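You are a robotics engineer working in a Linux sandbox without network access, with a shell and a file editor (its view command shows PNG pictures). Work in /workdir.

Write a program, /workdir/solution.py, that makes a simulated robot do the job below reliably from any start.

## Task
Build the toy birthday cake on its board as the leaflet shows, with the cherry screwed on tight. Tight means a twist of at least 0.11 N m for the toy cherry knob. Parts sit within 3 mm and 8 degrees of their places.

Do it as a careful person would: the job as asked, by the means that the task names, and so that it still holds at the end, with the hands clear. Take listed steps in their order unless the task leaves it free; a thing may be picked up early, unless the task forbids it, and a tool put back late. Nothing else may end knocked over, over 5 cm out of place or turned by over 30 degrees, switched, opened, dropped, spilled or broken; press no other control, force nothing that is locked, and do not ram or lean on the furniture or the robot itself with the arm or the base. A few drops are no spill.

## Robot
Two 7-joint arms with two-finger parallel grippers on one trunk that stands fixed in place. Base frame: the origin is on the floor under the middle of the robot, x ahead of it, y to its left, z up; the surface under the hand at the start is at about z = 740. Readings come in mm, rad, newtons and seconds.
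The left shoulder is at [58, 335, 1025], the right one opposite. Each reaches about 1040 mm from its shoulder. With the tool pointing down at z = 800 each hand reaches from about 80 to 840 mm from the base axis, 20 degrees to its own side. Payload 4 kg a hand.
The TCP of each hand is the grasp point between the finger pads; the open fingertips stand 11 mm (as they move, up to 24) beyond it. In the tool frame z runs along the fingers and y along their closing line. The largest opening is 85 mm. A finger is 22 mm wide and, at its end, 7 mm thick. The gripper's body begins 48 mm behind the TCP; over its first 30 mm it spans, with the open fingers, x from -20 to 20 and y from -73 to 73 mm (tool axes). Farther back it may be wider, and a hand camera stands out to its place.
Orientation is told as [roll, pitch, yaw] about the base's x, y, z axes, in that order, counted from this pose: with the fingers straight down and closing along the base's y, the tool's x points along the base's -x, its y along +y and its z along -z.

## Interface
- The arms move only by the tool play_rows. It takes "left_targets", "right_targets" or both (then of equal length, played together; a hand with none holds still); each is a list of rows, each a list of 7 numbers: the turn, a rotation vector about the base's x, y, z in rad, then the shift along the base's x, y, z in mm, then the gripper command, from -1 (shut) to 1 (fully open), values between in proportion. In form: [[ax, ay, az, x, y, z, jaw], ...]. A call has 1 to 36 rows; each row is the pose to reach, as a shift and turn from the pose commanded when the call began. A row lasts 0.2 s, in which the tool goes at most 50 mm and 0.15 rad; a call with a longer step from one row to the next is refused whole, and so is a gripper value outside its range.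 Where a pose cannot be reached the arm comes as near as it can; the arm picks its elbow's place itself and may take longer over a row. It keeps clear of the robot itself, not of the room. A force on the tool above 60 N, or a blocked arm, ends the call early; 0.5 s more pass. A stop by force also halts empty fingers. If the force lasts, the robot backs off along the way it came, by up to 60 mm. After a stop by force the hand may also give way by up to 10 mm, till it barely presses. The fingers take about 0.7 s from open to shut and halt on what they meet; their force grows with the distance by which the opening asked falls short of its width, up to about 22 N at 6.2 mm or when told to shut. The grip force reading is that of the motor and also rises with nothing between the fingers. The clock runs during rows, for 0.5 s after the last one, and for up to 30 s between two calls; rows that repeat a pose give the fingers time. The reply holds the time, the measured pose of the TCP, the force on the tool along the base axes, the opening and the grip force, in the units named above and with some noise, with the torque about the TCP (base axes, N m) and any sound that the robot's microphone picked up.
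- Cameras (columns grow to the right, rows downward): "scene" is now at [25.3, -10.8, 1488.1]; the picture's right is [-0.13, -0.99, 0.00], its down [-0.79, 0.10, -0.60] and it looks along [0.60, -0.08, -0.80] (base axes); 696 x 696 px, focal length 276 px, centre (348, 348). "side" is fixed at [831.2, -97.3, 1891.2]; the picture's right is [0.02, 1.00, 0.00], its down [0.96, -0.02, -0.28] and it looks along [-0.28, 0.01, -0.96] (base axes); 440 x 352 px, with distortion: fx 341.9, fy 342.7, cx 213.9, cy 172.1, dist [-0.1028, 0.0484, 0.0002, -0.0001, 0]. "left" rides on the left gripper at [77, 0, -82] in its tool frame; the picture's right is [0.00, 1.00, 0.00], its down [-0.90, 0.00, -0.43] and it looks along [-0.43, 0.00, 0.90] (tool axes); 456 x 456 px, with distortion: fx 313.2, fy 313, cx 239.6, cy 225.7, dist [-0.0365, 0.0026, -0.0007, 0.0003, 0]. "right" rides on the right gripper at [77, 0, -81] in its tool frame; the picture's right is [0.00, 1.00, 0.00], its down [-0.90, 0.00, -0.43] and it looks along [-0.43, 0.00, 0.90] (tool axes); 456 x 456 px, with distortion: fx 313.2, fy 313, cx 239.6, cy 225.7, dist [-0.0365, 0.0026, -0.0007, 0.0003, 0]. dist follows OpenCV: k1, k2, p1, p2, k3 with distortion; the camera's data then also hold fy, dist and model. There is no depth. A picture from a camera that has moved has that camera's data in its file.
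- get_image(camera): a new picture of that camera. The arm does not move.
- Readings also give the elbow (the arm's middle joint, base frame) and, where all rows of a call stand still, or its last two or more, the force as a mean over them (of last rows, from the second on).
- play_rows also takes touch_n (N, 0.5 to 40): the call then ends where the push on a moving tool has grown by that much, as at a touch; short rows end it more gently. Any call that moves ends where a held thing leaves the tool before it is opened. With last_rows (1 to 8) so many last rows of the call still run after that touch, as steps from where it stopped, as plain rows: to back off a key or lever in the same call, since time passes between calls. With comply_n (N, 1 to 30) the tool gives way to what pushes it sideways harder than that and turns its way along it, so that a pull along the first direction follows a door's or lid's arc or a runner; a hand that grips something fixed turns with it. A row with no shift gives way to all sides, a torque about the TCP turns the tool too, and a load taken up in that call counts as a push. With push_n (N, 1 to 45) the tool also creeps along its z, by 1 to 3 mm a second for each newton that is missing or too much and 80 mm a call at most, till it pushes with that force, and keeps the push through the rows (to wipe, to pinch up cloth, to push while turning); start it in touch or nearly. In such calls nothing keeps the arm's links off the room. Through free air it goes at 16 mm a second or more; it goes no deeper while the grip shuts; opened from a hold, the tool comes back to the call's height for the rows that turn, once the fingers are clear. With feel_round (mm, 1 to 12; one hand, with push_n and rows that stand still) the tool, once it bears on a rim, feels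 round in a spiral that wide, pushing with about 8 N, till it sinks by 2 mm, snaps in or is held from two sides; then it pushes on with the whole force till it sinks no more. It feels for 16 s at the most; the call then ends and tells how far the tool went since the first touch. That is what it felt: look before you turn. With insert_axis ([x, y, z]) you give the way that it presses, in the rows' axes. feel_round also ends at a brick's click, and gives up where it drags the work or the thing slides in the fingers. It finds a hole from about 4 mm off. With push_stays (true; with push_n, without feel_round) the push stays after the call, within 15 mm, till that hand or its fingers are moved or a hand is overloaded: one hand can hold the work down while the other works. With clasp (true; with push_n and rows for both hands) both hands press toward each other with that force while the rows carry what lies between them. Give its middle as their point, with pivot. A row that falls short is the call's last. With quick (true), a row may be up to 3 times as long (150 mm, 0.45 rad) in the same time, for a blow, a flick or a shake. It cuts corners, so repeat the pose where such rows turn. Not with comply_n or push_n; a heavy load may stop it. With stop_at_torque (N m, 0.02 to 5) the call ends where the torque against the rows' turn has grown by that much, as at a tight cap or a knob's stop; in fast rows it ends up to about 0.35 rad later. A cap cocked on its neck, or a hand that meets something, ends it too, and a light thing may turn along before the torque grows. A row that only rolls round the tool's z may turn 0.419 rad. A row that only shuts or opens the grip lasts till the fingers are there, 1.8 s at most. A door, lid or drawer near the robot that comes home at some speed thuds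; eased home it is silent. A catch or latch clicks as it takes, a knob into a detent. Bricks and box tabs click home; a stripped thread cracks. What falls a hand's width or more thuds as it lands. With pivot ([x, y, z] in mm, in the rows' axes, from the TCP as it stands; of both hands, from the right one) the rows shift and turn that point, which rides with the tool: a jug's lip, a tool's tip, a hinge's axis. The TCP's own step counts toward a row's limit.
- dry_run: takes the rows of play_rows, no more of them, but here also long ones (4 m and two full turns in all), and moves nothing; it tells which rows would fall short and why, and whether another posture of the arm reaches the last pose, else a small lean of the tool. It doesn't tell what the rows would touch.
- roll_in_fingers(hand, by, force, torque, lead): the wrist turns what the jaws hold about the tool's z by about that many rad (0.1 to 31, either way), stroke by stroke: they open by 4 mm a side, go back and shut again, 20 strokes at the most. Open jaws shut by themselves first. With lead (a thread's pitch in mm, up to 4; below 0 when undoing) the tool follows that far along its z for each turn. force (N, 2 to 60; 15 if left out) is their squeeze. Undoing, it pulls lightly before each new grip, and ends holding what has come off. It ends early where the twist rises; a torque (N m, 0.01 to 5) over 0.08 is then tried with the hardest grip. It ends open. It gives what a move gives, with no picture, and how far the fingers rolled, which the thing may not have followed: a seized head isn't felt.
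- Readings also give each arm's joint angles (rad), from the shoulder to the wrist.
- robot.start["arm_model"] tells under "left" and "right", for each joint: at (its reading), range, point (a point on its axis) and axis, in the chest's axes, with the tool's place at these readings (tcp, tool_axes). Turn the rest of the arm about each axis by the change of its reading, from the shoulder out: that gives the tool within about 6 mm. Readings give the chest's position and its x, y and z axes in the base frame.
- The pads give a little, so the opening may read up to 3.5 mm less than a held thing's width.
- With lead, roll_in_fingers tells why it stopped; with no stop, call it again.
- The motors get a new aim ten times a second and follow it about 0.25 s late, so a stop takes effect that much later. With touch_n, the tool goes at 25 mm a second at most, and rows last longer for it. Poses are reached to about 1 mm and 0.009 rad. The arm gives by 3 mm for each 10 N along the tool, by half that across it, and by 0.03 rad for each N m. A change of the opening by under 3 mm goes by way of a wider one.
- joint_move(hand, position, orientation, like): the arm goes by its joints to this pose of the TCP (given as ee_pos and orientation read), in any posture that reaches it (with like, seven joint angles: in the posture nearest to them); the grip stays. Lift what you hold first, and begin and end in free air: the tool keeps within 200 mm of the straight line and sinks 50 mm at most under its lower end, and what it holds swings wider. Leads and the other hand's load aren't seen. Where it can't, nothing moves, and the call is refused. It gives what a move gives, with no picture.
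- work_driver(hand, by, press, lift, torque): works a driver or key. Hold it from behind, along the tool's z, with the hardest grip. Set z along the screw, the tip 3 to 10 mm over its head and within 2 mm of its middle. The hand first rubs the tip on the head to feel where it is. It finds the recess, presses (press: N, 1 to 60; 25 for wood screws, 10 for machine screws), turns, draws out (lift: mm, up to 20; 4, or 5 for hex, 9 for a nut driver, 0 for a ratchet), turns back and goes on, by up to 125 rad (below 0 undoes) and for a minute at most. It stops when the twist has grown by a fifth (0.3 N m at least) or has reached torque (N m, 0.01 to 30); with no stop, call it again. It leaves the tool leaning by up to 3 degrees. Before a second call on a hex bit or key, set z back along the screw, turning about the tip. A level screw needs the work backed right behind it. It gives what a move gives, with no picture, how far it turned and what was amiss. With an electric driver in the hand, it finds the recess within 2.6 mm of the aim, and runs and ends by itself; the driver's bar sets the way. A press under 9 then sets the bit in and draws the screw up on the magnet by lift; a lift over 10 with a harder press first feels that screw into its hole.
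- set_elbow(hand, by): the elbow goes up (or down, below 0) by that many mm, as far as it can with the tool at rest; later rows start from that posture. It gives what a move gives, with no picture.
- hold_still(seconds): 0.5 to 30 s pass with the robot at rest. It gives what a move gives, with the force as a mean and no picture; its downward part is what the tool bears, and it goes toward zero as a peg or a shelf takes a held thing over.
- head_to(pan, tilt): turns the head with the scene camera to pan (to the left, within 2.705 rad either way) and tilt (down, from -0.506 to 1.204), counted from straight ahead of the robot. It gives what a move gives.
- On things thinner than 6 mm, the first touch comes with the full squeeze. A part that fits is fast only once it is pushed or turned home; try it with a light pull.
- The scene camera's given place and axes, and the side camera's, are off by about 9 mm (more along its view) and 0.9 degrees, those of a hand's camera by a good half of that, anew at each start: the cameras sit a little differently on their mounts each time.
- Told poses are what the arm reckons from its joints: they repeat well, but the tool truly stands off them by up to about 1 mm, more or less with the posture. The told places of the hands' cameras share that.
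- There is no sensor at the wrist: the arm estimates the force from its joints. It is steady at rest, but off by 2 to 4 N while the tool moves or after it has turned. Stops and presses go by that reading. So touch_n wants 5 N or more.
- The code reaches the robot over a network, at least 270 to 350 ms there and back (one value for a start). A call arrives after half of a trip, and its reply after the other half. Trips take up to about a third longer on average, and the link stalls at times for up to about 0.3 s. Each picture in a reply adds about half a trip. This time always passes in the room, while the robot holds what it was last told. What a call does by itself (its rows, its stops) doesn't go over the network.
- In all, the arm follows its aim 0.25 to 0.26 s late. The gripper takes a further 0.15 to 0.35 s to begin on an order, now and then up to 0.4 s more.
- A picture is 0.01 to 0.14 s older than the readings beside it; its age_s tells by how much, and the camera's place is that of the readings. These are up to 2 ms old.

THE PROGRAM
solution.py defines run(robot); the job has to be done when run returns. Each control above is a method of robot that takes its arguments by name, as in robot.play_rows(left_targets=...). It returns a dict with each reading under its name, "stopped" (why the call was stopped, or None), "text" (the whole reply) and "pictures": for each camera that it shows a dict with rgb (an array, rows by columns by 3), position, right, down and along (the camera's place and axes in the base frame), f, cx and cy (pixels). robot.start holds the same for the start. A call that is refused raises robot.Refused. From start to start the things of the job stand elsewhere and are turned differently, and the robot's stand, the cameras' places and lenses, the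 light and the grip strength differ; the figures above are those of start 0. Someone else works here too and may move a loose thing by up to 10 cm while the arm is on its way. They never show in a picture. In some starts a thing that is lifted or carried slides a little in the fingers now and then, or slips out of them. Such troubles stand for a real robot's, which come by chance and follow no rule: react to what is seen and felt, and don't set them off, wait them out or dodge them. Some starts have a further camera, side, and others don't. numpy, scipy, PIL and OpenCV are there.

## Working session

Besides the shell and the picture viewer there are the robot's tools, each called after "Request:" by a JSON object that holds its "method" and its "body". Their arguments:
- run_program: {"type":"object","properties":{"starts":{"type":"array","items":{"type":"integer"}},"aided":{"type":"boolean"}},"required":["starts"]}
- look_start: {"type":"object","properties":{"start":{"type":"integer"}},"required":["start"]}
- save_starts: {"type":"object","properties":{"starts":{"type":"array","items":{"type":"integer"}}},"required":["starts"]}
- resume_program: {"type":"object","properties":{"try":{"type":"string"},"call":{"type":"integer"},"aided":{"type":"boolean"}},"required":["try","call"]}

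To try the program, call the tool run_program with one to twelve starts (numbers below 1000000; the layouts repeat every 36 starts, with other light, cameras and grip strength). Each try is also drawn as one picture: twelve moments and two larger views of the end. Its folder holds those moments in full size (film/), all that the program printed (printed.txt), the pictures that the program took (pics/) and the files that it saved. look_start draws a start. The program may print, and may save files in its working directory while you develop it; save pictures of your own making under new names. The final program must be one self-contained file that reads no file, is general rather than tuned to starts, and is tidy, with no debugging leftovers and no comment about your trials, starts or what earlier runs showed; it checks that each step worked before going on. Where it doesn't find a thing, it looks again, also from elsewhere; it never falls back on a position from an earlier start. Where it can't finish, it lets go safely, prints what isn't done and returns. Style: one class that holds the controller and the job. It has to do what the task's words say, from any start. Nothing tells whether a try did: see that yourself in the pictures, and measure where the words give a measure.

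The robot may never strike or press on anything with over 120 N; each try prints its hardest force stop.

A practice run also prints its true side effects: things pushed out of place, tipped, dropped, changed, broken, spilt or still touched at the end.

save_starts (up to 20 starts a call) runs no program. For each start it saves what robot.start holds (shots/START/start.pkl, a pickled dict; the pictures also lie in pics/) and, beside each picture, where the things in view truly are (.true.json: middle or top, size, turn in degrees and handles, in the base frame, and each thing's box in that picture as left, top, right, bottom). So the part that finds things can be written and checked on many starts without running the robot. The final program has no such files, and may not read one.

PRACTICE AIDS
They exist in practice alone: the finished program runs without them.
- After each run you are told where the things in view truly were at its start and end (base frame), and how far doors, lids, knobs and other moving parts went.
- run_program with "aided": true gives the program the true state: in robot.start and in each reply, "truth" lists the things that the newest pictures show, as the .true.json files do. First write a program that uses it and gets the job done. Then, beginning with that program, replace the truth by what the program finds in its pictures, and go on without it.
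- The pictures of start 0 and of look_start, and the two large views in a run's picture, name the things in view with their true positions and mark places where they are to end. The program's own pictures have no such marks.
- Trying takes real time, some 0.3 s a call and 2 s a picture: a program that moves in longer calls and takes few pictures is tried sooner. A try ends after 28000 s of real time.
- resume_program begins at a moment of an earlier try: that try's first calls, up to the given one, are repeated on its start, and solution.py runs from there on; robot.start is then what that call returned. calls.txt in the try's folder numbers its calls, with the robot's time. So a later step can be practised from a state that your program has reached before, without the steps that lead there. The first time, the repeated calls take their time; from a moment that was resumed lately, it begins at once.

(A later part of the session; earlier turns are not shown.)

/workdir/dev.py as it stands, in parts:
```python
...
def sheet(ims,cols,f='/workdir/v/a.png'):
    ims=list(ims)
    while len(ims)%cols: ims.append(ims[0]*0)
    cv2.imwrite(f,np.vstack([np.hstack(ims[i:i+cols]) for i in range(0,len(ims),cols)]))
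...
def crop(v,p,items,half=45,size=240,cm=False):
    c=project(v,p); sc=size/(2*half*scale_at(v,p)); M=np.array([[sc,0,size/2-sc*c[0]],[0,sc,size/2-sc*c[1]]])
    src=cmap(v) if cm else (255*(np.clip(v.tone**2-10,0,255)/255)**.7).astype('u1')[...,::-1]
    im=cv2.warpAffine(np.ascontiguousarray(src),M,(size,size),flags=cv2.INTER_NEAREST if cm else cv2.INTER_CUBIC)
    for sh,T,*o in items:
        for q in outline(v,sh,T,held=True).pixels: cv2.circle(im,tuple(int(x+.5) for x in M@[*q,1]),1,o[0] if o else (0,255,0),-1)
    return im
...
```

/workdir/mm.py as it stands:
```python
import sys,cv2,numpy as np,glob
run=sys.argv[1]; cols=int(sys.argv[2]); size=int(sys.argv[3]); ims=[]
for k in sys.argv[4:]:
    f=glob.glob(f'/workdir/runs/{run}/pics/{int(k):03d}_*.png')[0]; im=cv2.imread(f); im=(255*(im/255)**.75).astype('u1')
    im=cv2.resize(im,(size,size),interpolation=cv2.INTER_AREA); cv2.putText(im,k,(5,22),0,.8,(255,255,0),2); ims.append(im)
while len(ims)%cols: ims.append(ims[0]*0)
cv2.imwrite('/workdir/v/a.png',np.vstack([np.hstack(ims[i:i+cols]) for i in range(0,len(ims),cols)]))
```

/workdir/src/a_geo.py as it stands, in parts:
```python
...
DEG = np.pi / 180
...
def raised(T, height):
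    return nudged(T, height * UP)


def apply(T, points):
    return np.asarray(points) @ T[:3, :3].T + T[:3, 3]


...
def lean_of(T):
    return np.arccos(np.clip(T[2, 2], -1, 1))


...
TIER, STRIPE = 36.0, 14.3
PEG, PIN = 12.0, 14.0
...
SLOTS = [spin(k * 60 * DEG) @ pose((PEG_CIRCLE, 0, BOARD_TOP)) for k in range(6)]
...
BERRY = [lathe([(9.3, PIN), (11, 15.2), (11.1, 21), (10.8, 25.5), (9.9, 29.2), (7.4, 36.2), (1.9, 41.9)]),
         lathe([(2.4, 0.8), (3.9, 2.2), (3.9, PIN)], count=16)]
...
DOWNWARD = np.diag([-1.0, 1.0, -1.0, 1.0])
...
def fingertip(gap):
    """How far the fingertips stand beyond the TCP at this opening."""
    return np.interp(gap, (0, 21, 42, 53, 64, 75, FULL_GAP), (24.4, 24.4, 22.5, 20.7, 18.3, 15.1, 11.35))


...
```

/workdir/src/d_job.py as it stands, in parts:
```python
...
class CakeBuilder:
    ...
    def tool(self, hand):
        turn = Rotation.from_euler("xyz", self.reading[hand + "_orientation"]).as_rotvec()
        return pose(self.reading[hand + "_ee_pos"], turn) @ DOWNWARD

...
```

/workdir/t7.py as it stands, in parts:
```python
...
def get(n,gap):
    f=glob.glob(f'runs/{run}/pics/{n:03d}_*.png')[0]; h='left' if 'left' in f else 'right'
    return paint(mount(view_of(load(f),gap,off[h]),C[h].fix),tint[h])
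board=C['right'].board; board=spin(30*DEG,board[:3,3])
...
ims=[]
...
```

View /workdir/v/a.png

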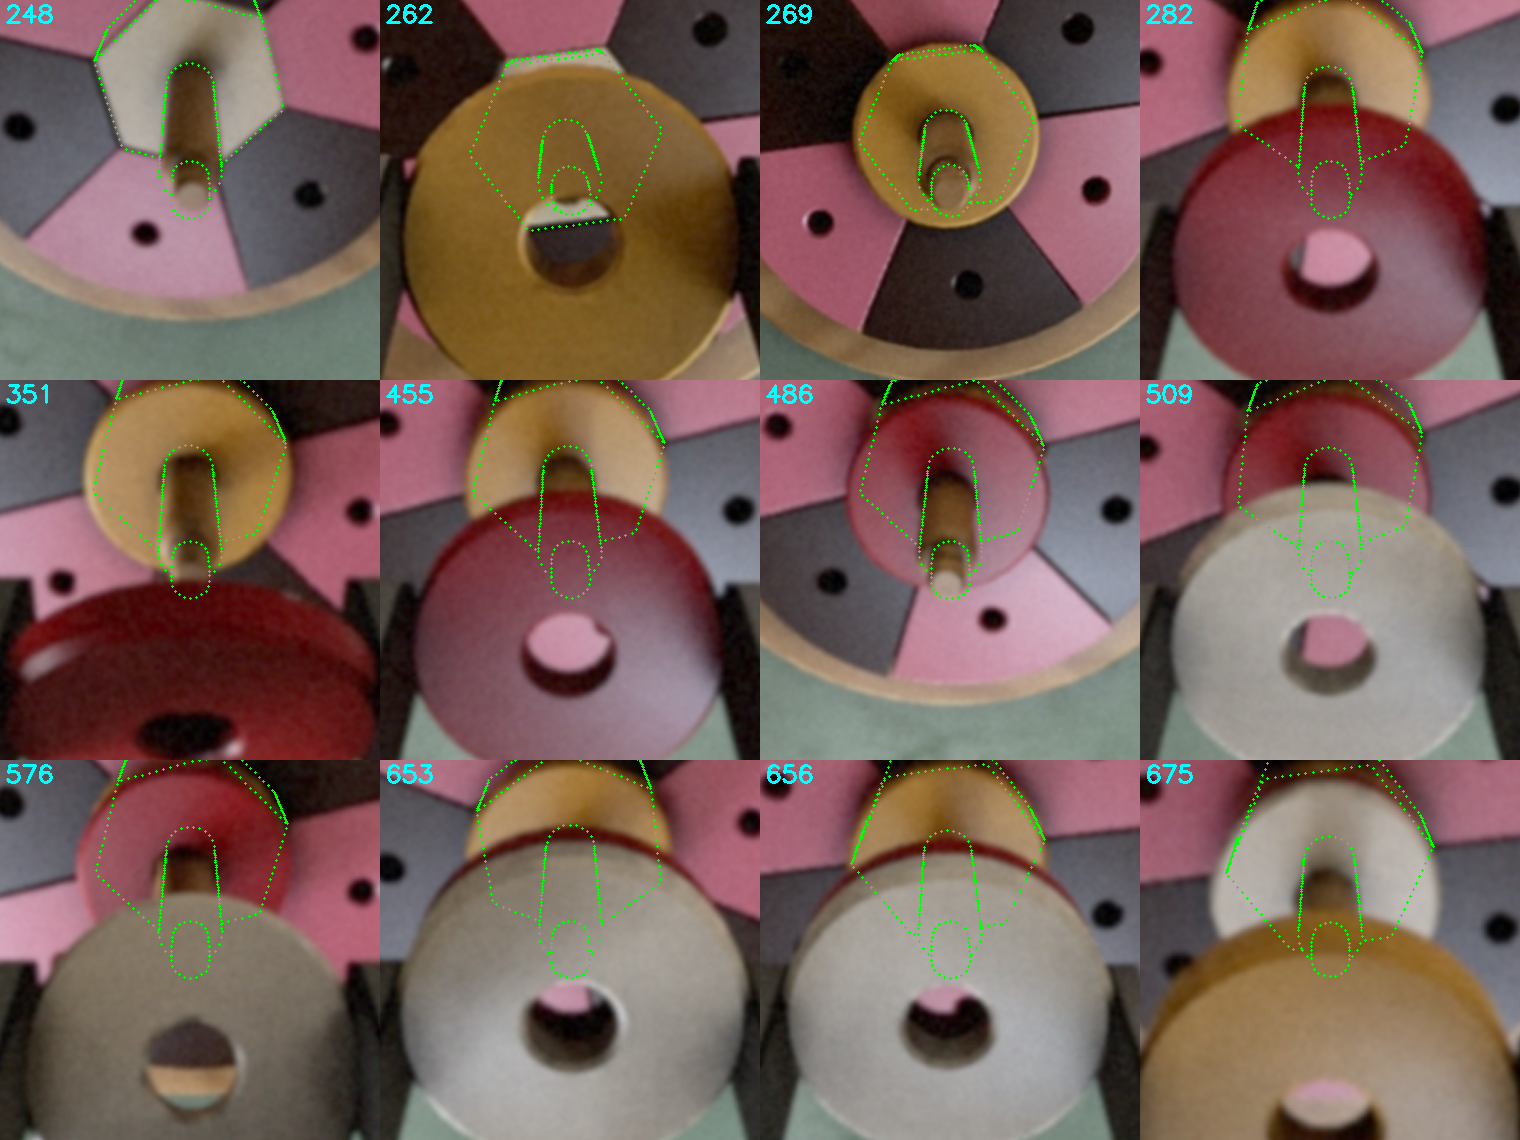

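```bash
cd /workdir && cat > solution.py <<'EOF'
import numpy as np
def run(robot):
    out=open('log.txt','w')
    def show(tag,r):
        print(tag,r['clock'],r['right_ee_pos'],r['right_orientation'],'F',r['right_ft_force'],'T',r['right_ft_torque'],r['right_finger_gap'],r['right_finger_force'],r['right_joint angles'],r['right_elbow'],r['stopped'],file=out,flush=True)
    show('start',robot.start); print(robot.start['text'],file=out)
    show('still',robot.hold_still(seconds=1)); robot.get_image(camera='right'); robot.get_image(camera='scene')
    jaw=2*43/85.2-1
    def go(x,y,z,n=3): 
        r=robot.play_rows(right_targets=[[0,0,0,x,y,z,jaw]]*n); show((x,y,z),r); return r
    for ax in (0,1):
        for d in (1,1,-3,-1,2):
            go(*(np.eye(3)[ax]*d).tolist())
    for k in range(10):
        r=go(0,0,-2)
        if r['right_ft_force'][2]>20: break
    robot.get_image(camera='right'); robot.get_image(camera='scene')
    try: robot.get_image(camera='side')
    except Exception as e: print(e)
EOF
```

```text
(no output)
```

Request:
{"method": "resume_program", "body": {"try": "033_start128", "call": 244}}

```text
start 128: the program ran to its end; ended at 561 s after 26 calls; force stops 0; side effects: cake jam is still touched; cake jam does not stay where it was left; picture: runs/035_start128/film.png
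truly, at the start (base frame, mm): chocolate toy slice middle [548.0, 163.0, 758.0], turned 101.0 degrees; pink toy slice middle [609.0, -191.0, 758.0], turned 0.0 degrees; chocolate toy slice middle [529.0, 399.0, 758.0], turned -76.0 degrees; pink toy slice middle [440.0, -40.0, 758.0], turned 7.0 degrees; chocolate toy slice middle [429.0, 70.0, 758.0], turned -113.0 degrees; pink toy slice middle [560.0, 289.0, 758.0], turned -83.0 degrees; six-sided toy cake core middle [584.0, -422.0, 793.0], turned -9.0 degrees; toy sponge disc middle [566.0, -297.0, 747.0], turned -35.0 degrees; toy jam disc middle [766.0, -231.0, 744.0], turned -127.0 degrees; toy cream disc middle [679.0, -406.0, 744.0], turned -89.0 degrees; toy sponge disc middle [660.0, -282.0, 747.0], turned 177.0 degrees; toy icing disc middle [796.0, -369.0, 746.0], turned 69.0 degrees; toy berry middle [446.0, 226.0, 761.0], turned 94.0 degrees; toy candle middle [764.0, 357.0, 783.0], turned -88.0 degrees; toy berry middle [945.0, 237.0, 761.0], turned 6.0 degrees; toy candle middle [766.0, 277.0, 783.0], turned -88.0 degrees
truly, at the end (base frame, mm): chocolate toy slice middle [670.0, -51.0, 788.0], turned -91.0 degrees; pink toy slice middle [626.0, -25.0, 788.0], turned -150.0 degrees; chocolate toy slice middle [715.0, 26.0, 788.0], turned 31.0 degrees; pink toy slice middle [715.0, -25.0, 788.0], turned -30.0 degrees; chocolate toy slice middle [626.0, 26.0, 788.0], turned 150.0 degrees; pink toy slice middle [671.0, 51.0, 788.0], turned 90.0 degrees; six-sided toy cake core middle [670.0, 1.0, 823.0], turned 30.0 degrees; toy sponge disc middle [670.0, 0.0, 813.0], turned -14.0 degrees; toy jam disc middle [671.0, 1.0, 860.0], turned -96.0 degrees; toy cream disc middle [679.0, -406.0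, 744.0], turned -89.0 degrees; toy sponge disc middle [660.0, -282.0, 747.0], turned 177.0 degrees; toy icing disc middle [796.0, -369.0, 746.0], turned 69.0 degrees; toy berry middle [446.0, 226.0, 761.0], turned 94.0 degrees; toy candle middle [764.0, 357.0, 783.0], turned -88.0 degrees; toy berry middle [945.0, 237.0, 761.0], turned 6.0 degrees; toy candle middle [766.0, 277.0, 783.0], turned -88.0 degrees
```

```bash
cd /workdir && cp solution.py exp4.py && cp old/final_032.py solution.py && cut -c1-330 runs/034_start128/log.txt; ls runs/034_start128/pics | tail
```

```text
cut: runs/034_start128/log.txt: No such file or directory
ls: cannot access 'runs/034_start128/pics': No such file or directory
```

```bash
cd /workdir && ls -d runs/03[3-9]*128; cmp solution.py old/final_032.py && echo "solution = final_032"; cut -c1-330 runs/035_start128/log.txt; ls runs/035_start128/pics | grep png | sort -n | tail -6
```

```text
runs/033_start128
runs/035_start128
solution = final_032
start 528.2 [672.0, 0.6, 878.2] [0.003, 0.143, -3.004] F [0.0, 1.4, 1.0] T [-0.17, 0.08, -0.22] 54.5 20.3 [0.581, 0.979, 0.175, 0.836, -0.098, 1.201, -0.325] [356.1, -143.0, 1258.9] stopped in row 13 (right hand): the force on the tool changed by as much as was asked; the commanded pose now lies on the row's line, as far along a
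clock: 528.2
left_ee_pos: [330.2, 449.9, 1050.2]
left_orientation: [0.003, 0.002, -3.14]
left_ft_force: [-0.8, -0.2, -1.1]
left_ft_torque: [0.14, -0.06, -0.21]
left_finger_gap: 84.8
left_finger_force: 0.1
left_joint angles: [-0.492, -0.014, -0.065, 1.861, -0.005, 1.295, 0.428]
left_elbow: [52.0, 332.0, 1445.9]
right_ee_pos: [672.0, 0.6, 878.2]
right_orientation: [0.003, 0.143, -3.004]
right_ft_force: [0.0, 1.4, 1.0]
right_ft_torque: [-0.17, 0.08, -0.22]
right_finger_gap: 54.5
right_finger_force: 20.3
right_joint angles: [0.581, 0.979, 0.175, 0.836, -0.098, 1.201, -0.325]
right_elbow: [356.1, -143.0, 1258.9]
right joints allow a turn about the tool's z of: [2.967, -3.665]
chest position: [0.2, -0.2, 1024.8]
chest axes: [[1.0, 0.0, 0.0], [0.0, 1.0, 0.0], [0.0, 0.0, 1.0]]
head pan, tilt: [-0.002, 0.902]
stopped in row 13 (right hand): the force on the tool changed by as much as was asked; the commanded pose now lies on the row's line, as far along as the tool got
still 530.0 [670.8, 0.3, 878.5] [0.003, 0.145, -3.004] F [1.3, 1.6, 1.4] T [0.02, 0.02, -0.14] 54.5 20.7 [0.583, 0.974, 0.175, 0.846, -0.098, 1.194, -0.326] [353.8, -143.0, 1260.0] None
(1.0, 0.0, 0.0) 532.3 [671.6, 0.5, 878.4] [0.004, 0.143, -3.004] F [-0.9, 1.1, 2.8] T [-0.02, 0.0, -0.04] 54.5 20.3 [0.581, 0.977, 0.175, 0.84, -0.098, 1.199, -0.325] [355.0, -143.0, 1258.9] None
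(1.0, 0.0, 0.0) 533.8 [672.8, 0.7, 878.6] [0.004, 0.143, -3.004] F [-0.7, 0.9, 2.9] T [-0.01, 0.05, -0.25] 54.5 20.5 [0.579, 0.981, 0.173, 0.831, -0.098, 1.204, -0.325] [355.9, -143.1, 1258.1] None
(-3.0, -0.0, -0.0) 535.2 [670.2, 0.6, 878.4] [0.004, 0.147, -3.004] F [1.9, 0.1, 1.3] T [0.21, 0.02, -0.2] 54.5 20.8 [0.583, 0.972, 0.175, 0.852, -0.096, 1.19, -0.326] [354.1, -143.1, 1260.8] None
(-1.0, -0.0, -0.0) 536.6 [669.7, 0.7, 878.5] [0.004, 0.147, -3.004] F [2.7, 0.0, 1.9] T [0.13, 0.09, -0.24] 54.5 20.8 [0.585, 0.97, 0.175, 0.855, -0.096, 1.189, -0.326] [353.1, -142.9, 1262.0] None
(2.0, 0.0, 0.0) 538.0 [670.6, 0.6, 878.2] [0.004, 0.145, -3.004] F [2.2, 0.0, 1.9] T [0.12, 0.17, -0.29] 54.5 21.2 [0.583, 0.974, 0.175, 0.845, -0.096, 1.196, -0.326] [353.8, -143.0, 1260.0] None
(0.0, 1.0, 0.0) 539.5 [670.7, 0.6, 878.1] [0.004, 0.145, -3.004] F [1.7, 0.4, 1.1] T [-0.05, 0.1, -0.19] 54.5 20.8 [0.583, 0.976, 0.175, 0.845, -0.096, 1.196, -0.326] [353.8, -143.0, 1260.0] None
(0.0, 1.0, 0.0) 540.9 [670.9, 2.2, 878.5] [0.004, 0.145, -3.004] F [1.0, -0.8, 1.8] T [-0.02, 0.02, -0.23] 54.5 20.4 [0.585, 0.977, 0.175, 0.84, -0.096, 1.199, -0.328] [354.2, -142.1, 1259.1] None
(-0.0, -3.0, -0.0) 542.3 [670.8, -0.1, 878.7] [0.004, 0.145, -3.004] F [0.9, 1.2, 0.3] T [-0.02, 0.08, -0.1] 54.5 21.0 [0.581, 0.974, 0.173, 0.846, -0.098, 1.194, -0.325] [353.9, -143.1, 1259.8] None
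(-0.0, -1.0, -0.0) 543.7 [671.1, -1.1, 878.7] [0.002, 0.145, -3.004] F [1.1, 1.7, 2.5] T [-0.06, 0.22, -0.16] 54.5 21.3 [0.579, 0.972, 0.173, 0.85, -0.098, 1.192, -0.323] [354.2, -144.0, 1261.1] None
(0.0, 2.0, 0.0) 545.1 [671.0, 0.1, 878.4] [0.004, 0.145, -3.004] F [0.3, 1.1, 2.1] T [-0.09, 0.17, -0.29] 54.5 20.2 [0.581, 0.974, 0.173, 0.846, -0.096, 1.194, -0.325] [355.1, -142.8, 1259.9] None
(0, 0, -2) 546.5 [671.1, 0.2, 878.2] [0.004, 0.145, -3.004] F [-0.3, 0.2, 3.9] T [0.09, 0.03, -0.29] 54.5 21.0 [0.581, 0.974, 0.173, 0.846, -0.096, 1.192, -0.325] [354.0, -143.1, 1260.1] None
(0, 0, -2) 548.0 [671.2, 0.3, 878.0] [0.002, 0.147, -3.004] F [-1.0, 0.3, 6.2] T [0.06, 0.05, -0.1] 54.5 20.0 [0.581, 0.974, 0.173, 0.848, -0.096, 1.19, -0.325] [354.0, -143.1, 1260.1] None
(0, 0, -2) 549.4 [671.3, 0.4, 877.8] [0.002, 0.148, -3.004] F [-1.6, -0.6, 8.2] T [0.13, -0.01, -0.17] 54.5 21.3 [0.581, 0.974, 0.173, 0.85, -0.096, 1.187, -0.325] [354.0, -143.1, 1260.1] None
(0, 0, -2) 550.8 [671.6, 0.7, 877.5] [0.007, 0.147, -3.003] F [-0.8, 0.7, 10.9] T [-0.16, 0.25, -0.29] 54.5 20.6 [0.583, 0.979, 0.175, 0.84, -0.094, 1.196, -0.328] [354.9, -142.1, 1259.0] None
(0, 0, -2) 552.1 [671.6, 0.9, 877.2] [0.007, 0.149, -3.003] F [-1.3, 0.8, 10.9] T [-0.05, 0.26, -0.19] 54.5 20.6 [0.585, 0.977, 0.176, 0.845, -0.094, 1.19, -0.328] [354.0, -142.0, 1259.0] None
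(0, 0, -2) 553.6 [671.9, 1.0, 876.3] [0.007, 0.15, -3.004] F [-1.2, 0.6, 13.1] T [-0.17, 0.33, -0.16] 54.1 20.7 [0.585, 0.977, 0.176, 0.848, -0.094, 1.187, -0.33] [354.0, -142.0, 1259.0] None
(0, 0, -2) 555.0 [672.0, 0.8, 875.7] [0.005, 0.152, -3.004] F [-2.1, 0.2, 13.7] T [0.03, 0.18, -0.23] 54.1 20.7 [0.583, 0.977, 0.175, 0.852, -0.094, 1.182, -0.328] [354.0, -142.0, 1259.0] None
(0, 0, -2) 556.4 [672.4, 0.9, 872.7] [0.007, 0.15, -3.004] F [-1.7, -0.1, 13.7] T [-0.13, 0.12, -0.35] 54.1 21.1 [0.585, 0.981, 0.175, 0.852, -0.094, 1.178, -0.328] [355.0, -140.9, 1257.9] None
(0, 0, -2) 557.8 [672.7, 0.9, 871.7] [0.005, 0.154, -3.004] F [-0.9, 1.0, 14.4] T [-0.2, -0.01, -0.1] 54.1 20.5 [0.585, 0.979, 0.175, 0.86, -0.094, 1.169, -0.328] [354.8, -141.9, 1258.9] None
(0, 0, -2) 559.2 [672.7, 0.9, 866.5] [0.005, 0.152, -3.004] F [1.6, 0.8, 9.4] T [0.24, 0.29, 0.03] 54.1 21.3 [0.585, 0.984, 0.175, 0.864, -0.094, 1.159, -0.328] [355.9, -141.0, 1255.9] None
287_right.png
288_scene.png
310_right.png
311_scene.png
312_side.png
```

```bash
cd /workdir && python3 mm.py 035_start128 2 900 287 310; for d in runs/0{24,26,27,29,30}_start*; do echo -n "$(basename $d) "; awk '/===== jam/,/===== cream/' $d/log.txt | grep -m1 -o "gap 5[0-9.]* f [0-9.]*" | tr '\n' ' '; awk '/===== sponge/,/===== cherry/' $d/log.txt | grep "^  left" | grep SNAG | awk '{printf "%s ", $2}'; echo -n " | pins: ";  awk '/===== berry/,0' $d/log.txt | grep -c SNAG; done
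```

```text
024_start13 gap 55.7 f 29.4  | pins: 0
024_start18 gap 54.4 f 22.2  | pins: 0
024_start20 gap 55.3 f 36.7  | pins: 2
024_start22 gap 54.1 f 44.1  | pins: 0
024_start28 gap 55.8 f 20.4  | pins: 0
024_start29 gap 54.1 f 27.5  | pins: 4
024_start30 gap 56.0 f 23.6  | pins: 3
024_start31 gap 54.7 f 28.6  | pins: 2
024_start32 gap 55.5 f 26.6  | pins: 13
024_start33 gap 58.9 f 0.0 42.0  | pins: 8
024_start34 gap 54.3 f 38.8  | pins: 0
024_start35 gap 54.3 f 21.1  | pins: 11
026_start47 gap 55.7 f 20.0  | pins: 6
026_start48 gap 55.1 f 40.4  | pins: 2
026_start50 gap 55.2 f 38.9  | pins: 1
026_start51 gap 55.3 f 29.8  | pins: 2
026_start52 gap 54.8 f 28.6  | pins: 2
026_start53 gap 54.0 f 21.8  | pins: 3
026_start55 gap 54.4 f 30.8  | pins: 4
026_start57 gap 55.5 f 21.5  | pins: 3
026_start59 gap 54.5 f 21.1  | pins: 2
026_start60 gap 54.7 f 24.4  | pins: 0
026_start61  | pins: 0
026_start62 gap 54.9 f 22.5  | pins: 2
027_start61 gap 55.2 f 34.7  | pins: 3
027_start63 gap 54.5 f 43.7  | pins: 0
027_start64 gap 58.9 f 0.0  | pins: 1
027_start65 gap 55.9 f 27.2  | pins: 4
027_start66 gap 55.9 f 23.5  | pins: 2
027_start67 gap 54.7 f 41.0  | pins: 3
027_start68 gap 55.5 f 23.4  | pins: 5
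027_start69 gap 54.9 f 26.5  | pins: 2
027_start70 gap 54.3 f 21.8  | pins: 0
027_start71 gap 56.0 f 33.2  | pins: 1
027_start72 gap 54.0 f 33.0  | pins: 3
027_start73 gap 54.8 f 42.3  | pins: 0
029_start86 gap 55.8 f 22.5  | pins: 5
029_start87 gap 55.0 f 32.9  | pins: 13
029_start88 gap 54.8 f 24.5  | pins: 0
029_start89 gap 53.8 f 30.4  | pins: 6
029_start90 gap 54.5 f 40.7  | pins: 2
029_start91 gap 53.9 f 44.0  | pins: 0
029_start92 gap 55.1 f 33.3  | pins: 21
029_start93 gap 55.6 f 37.0  | pins: 4
029_start94 gap 54.5 f 29.1  | pins: 0
029_start95 gap 54.4 f 34.2  | pins: 6
029_start96 gap 54.7 f 39.8  | pins: 0
029_start97 gap 55.2 f 20.0  | pins: 1
030_start100 gap 55.4 f 31.1  | pins: 12
030_start101 gap 56.0 f 35.6  | pins: 26
030_start102 gap 54.4 f 37.9  | pins: 5
030_start103 gap 54.8 f 41.4  | pins: 0
030_start104 gap 55.6 f 28.8  | pins: 1
030_start105 gap 54.0 f 43.9  | pins: 1
030_start106 gap 54.5 f 25.9  | pins: 1
030_start107 gap 54.5 f 39.1  | pins: 1
030_start108 gap 55.9 f 37.5  | pins: 1
030_start109 gap 55.8 f 33.6  | pins: 22
030_start98 gap 55.5 f 40.5  | pins: 0
030_start99 gap 54.5 f 22.8  | pins: 12
```

View /workdir/v/a.png

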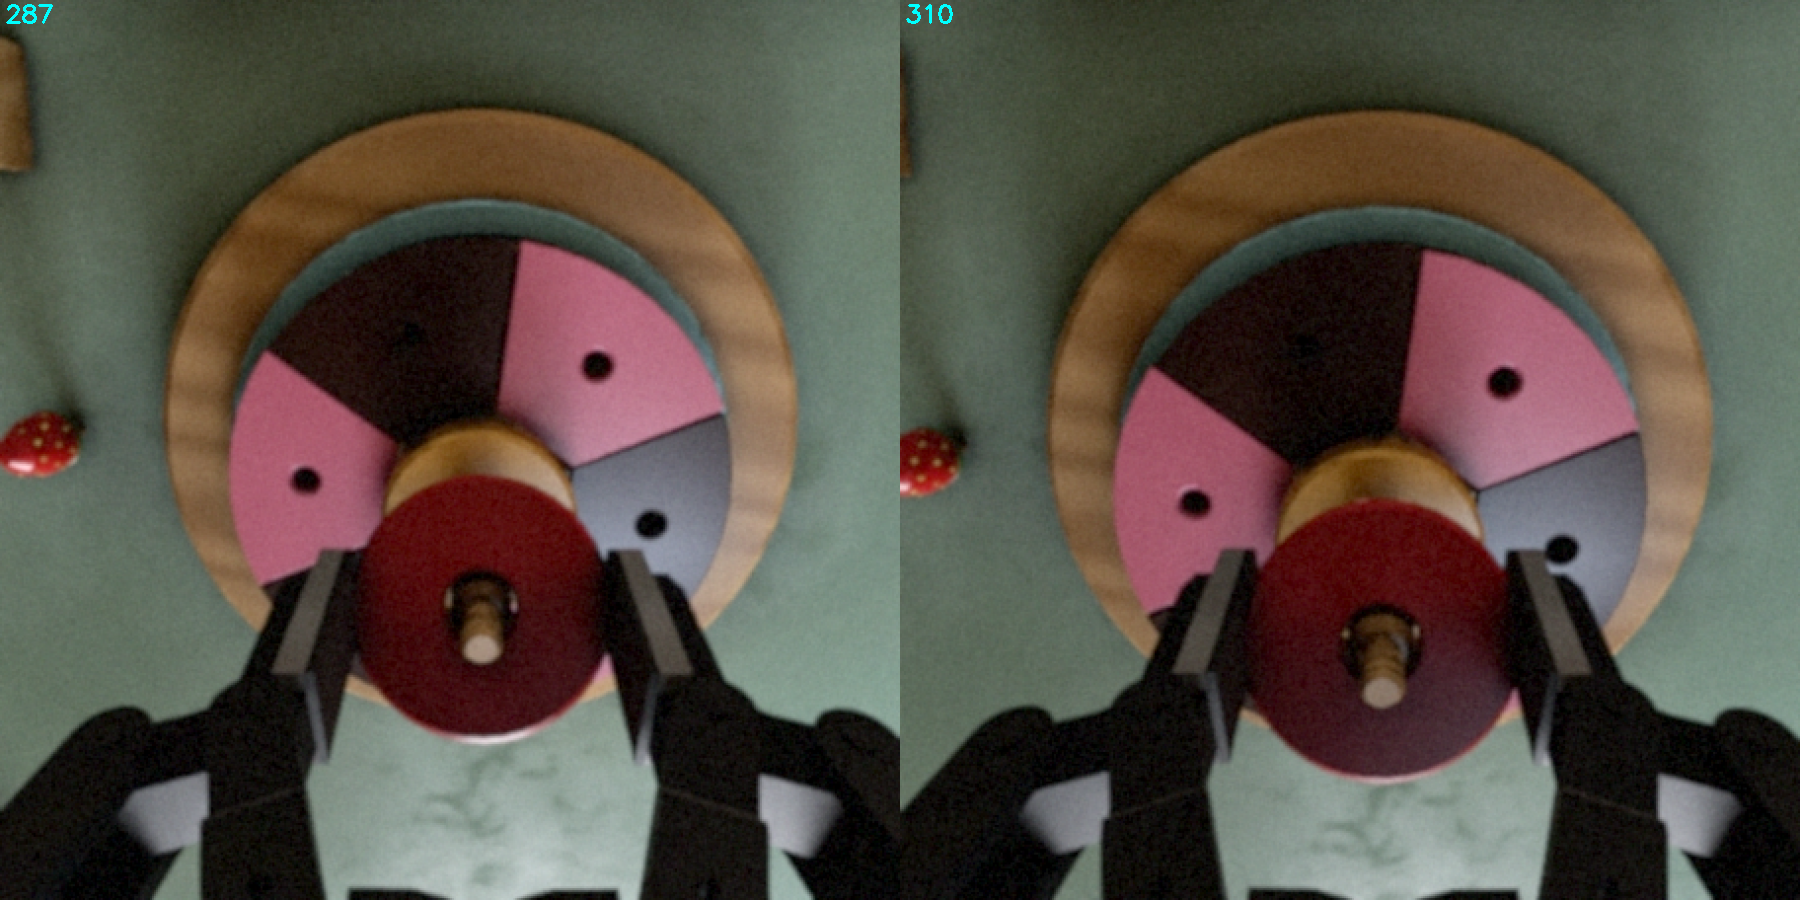

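```bash
cd /workdir && sed -n '1,/^sl=/p' t7.py > t8.py && cat >> t8.py <<'EOF'
seat=board@raised(SLOTS[0],TIER-PIN); ims=[]
for n in (767,769,794,801,826,832,858,861,907,933,940,966,972,999,1002,1121):
    v=get(n,22); tip=apply(v.tool,(0,0,fingertip(22)-8))
    print(n,'tool',v.tool[:3,3].round(1),'lean %.1f'%(lean_of(v.tool@DOWNWARD)/DEG),'tip-seat',(tip-seat[:3,3]).round(1))
    over=norm((tip-seat[:3,3])[:2])<15
    ims.append(crop(v,tip,[(BERRY,raised(seat,32))]*int(over),half=36,size=380)); cv2.putText(ims[-1],str(n),(5,22),0,.8,(255,255,0),2)
sheet([(255*(i/255)**.75).astype('u1') for i in ims],4)
EOF
OMP_NUM_THREADS=1 python3 t8.py; awk '($2>1797 && $2<1824) || ($2>2086 && $2<2113)' runs/033_start128/calls.txt | tr '\n' ';'; echo; for d in runs/0{21,23,24,26,27,29,30}_start*; do awk -v n=$(basename $d) '/^=====/{ if (c>=7) print n, p, s; s=""; c=0; p=$2 } /^  setting/{s=s"|"} /^  plan/{s=s" P"$7} /SLIPPED/{s=s"S"} /DROPPED/{s=s" DROP"} /^  left/{s=s" "int($2); c+=($3=="SNAG")} END{ if (c>=7) print n,p,s}' $d/log.txt; done
```

```text
{'left': array([-0.05, -0.03,  0.38]), 'right': array([-0.1 , -0.45, -0.22])}
left [670.67  -1.15 740.92] [-2.94  2.39  0.84]
right [670.29   0.03 740.39] [-0.88 -5.46 -9.55]
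767 tool [718.5  32.9 865. ] lean 37.7 tip-seat [-0.4 -3.2 59.7]
769 tool [718.4  31.4 861.3] lean 29.1 tip-seat [ 0.1 -2.8 54.6]
794 tool [665.2 -29.8 993.8] lean 10.1 tip-seat [-50.8 -59.2 185.3]
801 tool [718.3  31.3 861.3] lean 29.2 tip-seat [-0.  -2.9 54.6]
826 tool [664.3 -30.  993.4] lean 9.9 tip-seat [-51.6 -59.3 184.9]
832 tool [718.1  31.1 861. ] lean 29.0 tip-seat [-0.3 -3.  54.4]
858 tool [664.4 -30.4 992.7] lean 10.1 tip-seat [-51.6 -59.8 184.3]
861 tool [692.2  21.3 992.8] lean 9.9 tip-seat [-21.5  -3.9 184.3]
907 tool [717.1  38.4 863.2] lean 45.0 tip-seat [ 0.8  0.3 59.3]
933 tool [663.8 -30.6 993.5] lean 10.2 tip-seat [-52.3 -60.  185. ]
940 tool [716.4  39.5 863.3] lean 45.2 tip-seat [ 0.1  1.4 59.4]
966 tool [663.7 -31.8 992.7] lean 10.1 tip-seat [-52.4 -61.2 184.3]
972 tool [716.5  39.6 863.5] lean 45.0 tip-seat [ 0.1  1.5 59.6]
999 tool [663.9 -30.6 993.4] lean 9.6 tip-seat [-52.  -59.8 184.9]
1002 tool [691.8  21.2 993.9] lean 9.8 tip-seat [-21.9  -4.  185.4]
1121 tool [714.7  24.3 865.4] lean 7.7 tip-seat [ 0.5 -1.3 56.8]
797 1798.0 s play_rows;798 1798.3 s get_image;799 1805.8 s play_rows;800 1807.6 s play_rows;801 1808.6 s play_rows;802 1811.3 s play_rows;803 1819.8 s joint_move;804 1820.9 s play_rows;805 1823.0 s play_rows;806 1823.3 s get_image;935 2086.6 s play_rows;936 2086.9 s get_image;937 2093.8 s play_rows;938 2095.2 s play_rows;939 2098.7 s joint_move;940 2099.7 s play_rows;941 2102.9 s play_rows;942 2109.0 s play_rows;943 2111.0 s play_rows;944 2112.6 s play_rows;945 2112.9 s get_image;
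023_start18 pink  P0|S 26 23 23 23 24 24 21 22 20 18 17|S| P0| 31 23 22 21 19 19 18 18 17 16 13|SS P0| 1
023_start26 berry  P-38S P0 P-105 P45| 13 13 13 13 13 14 10| 13 13 13 13 13 13 4
024_start18 pink  P0| 27 22 21 21 20 20 20 18 18 18 9|S| 12 12 11 11 11 11 12 23 12 24 12S P0| 0
024_start22 core  P-7| 5 5 5 5 5 6 40 40 6|S 2
024_start29 pink  P0| 6 6 6 6 6 17 17 16 17|S 1
024_start32 berry  P-38|S| 13 13 14 14 13 13 14| 13 12 13 13 13 7
024_start35 berry  P-30|S| 16 16 16 17 16 16 5
026_start57 chocolate  P-7|S 8 7 7 7 9 7 9 8 8 10 8|S 1
029_start92 berry  P-45 DROP P-7| 17 16 17 16 17 15 17| 17 16 17 17 17 15 17| 17 17 17 17 17 17 17 P-105 P38 P38|S| 0
029_start97 cherry  P0 DROP P-82 P0| 5 5 5 5 5 5 4 4 4 4 4| 4 4 4 4 4 4 4 4 4 P-68 P0|S 2
030_start101 pink  P7| 10 11 9 10 9 35 5 4 2
030_start101 berry  P0|S| 13 13 13 13 13 12 13| 13 13 13 13 13 12 13| 13 13 13 13 13 9 10S P0| 11 13 1
030_start108 core  P0| 68 32 33 32 33 33 32 33 32| 32 32 32 32 32 32 32 32 32 P0| 0
030_start109 candle  P-7 DROP P75 P-52|S 8 8 8 7 7 7 7| 7 7 7 7 7 7 7| 7 7 7 7 7 7 7 P52| 0
030_start99 berry  P-38|S| 16 16 15 16 16 16 6
```

View /workdir/v/a.png

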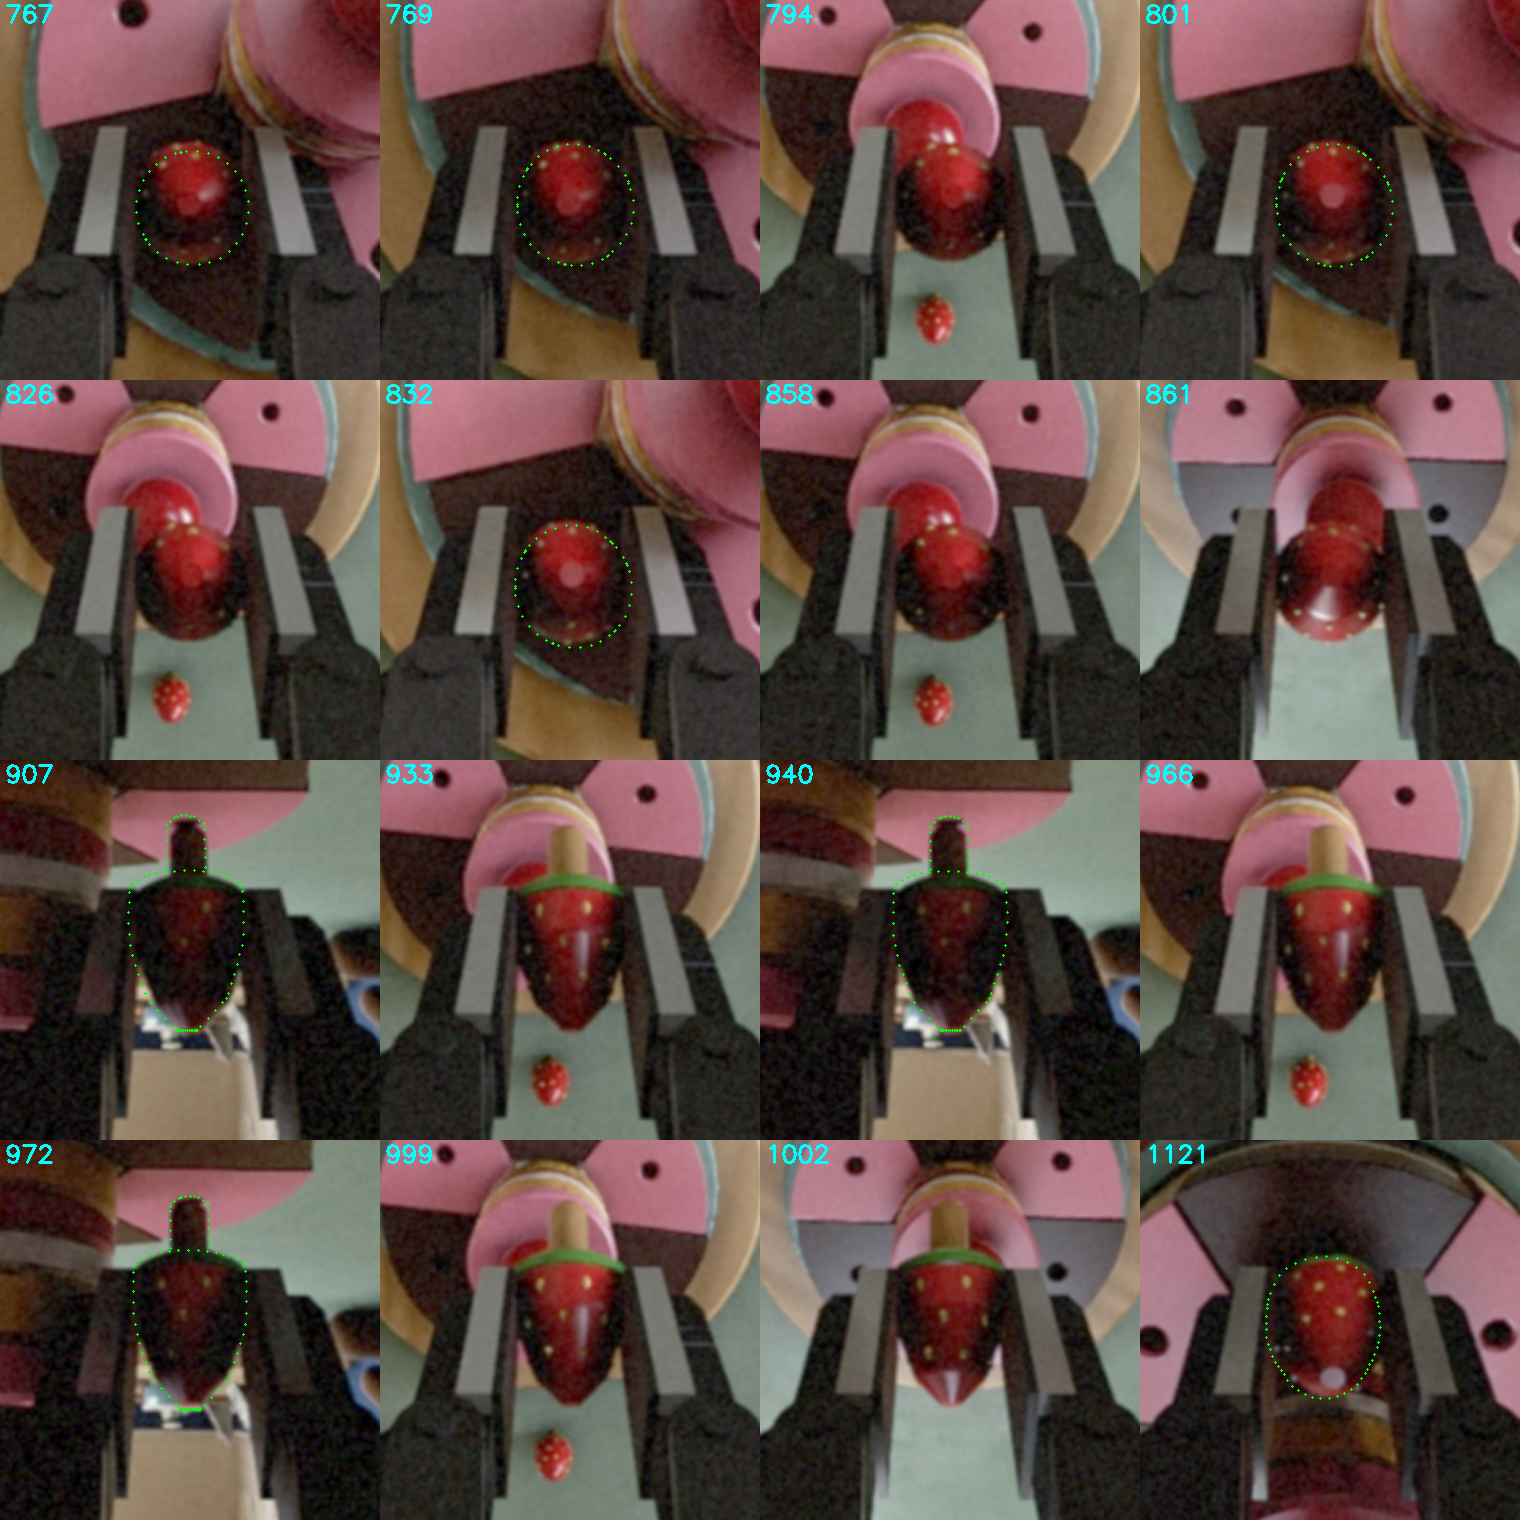

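```bash
cd /workdir && cmp solution.py old/final_032.py && echo same && wc -l solution.py && ls -d runs/* 2>/dev/null | tail -5; ls; cat last.py
```

```text
same
1793 solution.py
runs/033_start130
runs/033_start131
runs/033_start132
runs/033_start133
runs/035_start128
ba.py
ba2.py
ba3.py
ba4.py
base.py
build.sh
calls.sh
cmpcal.py
cs.py
dbg.py
dev.py
drops.off
e1.py
ed.py
ev.sh
exp1.py
exp2.py
exp3.py
exp4.py
exphead.py
geo.py
grid.py
last.py
m.py
mm.py
mont.py
old
pics
pinstat.py
refine.py
resume.txt
runs
seg.sh
shots
snags.py
solution.py
src
start0
stats.py
summ.py
t.py
t1.py
t2.py
t3.py
t4.py
t5.py
t6.py
t7.py
t8.py
tcal.py
tcal2.py
tdet.py
tflip.py
tplan.py
v
import sys,glob,cv2,numpy as np
pre=sys.argv[1]; k=int(sys.argv[2]) if len(sys.argv)>2 else 1
ims=[]
for d in sorted(glob.glob(f'runs/{pre}*')):
    f=sorted(glob.glob(d+'/pics/*.png'),key=lambda f:int(f.split('/')[-1].split('_')[0]))[-k]
    im=cv2.imread(f); im=(255*(im/255)**.65).astype('u1')
    cv2.putText(im,d.split('start')[1],(5,25),0,.9,(0,255,255),2); ims.append(im)
while len(ims)%4: ims.append(ims[0]*0)
cv2.imwrite('v/a.png',np.vstack([np.hstack(ims[i:i+4]) for i in range(0,len(ims),4)]))
```

```bash
cd /workdir && OMP_NUM_THREADS=1 python3 last.py 033_ && for d in runs/033_start*; do echo $d $(grep -c roll_in_fingers $d/calls.txt); done
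```

```text
runs/033_start122 9
runs/033_start123 9
runs/033_start124 9
runs/033_start125 9
runs/033_start126 9
runs/033_start127 9
runs/033_start128 9
runs/033_start129 9
runs/033_start130 9
runs/033_start131 9
runs/033_start132 9
runs/033_start133 9
```

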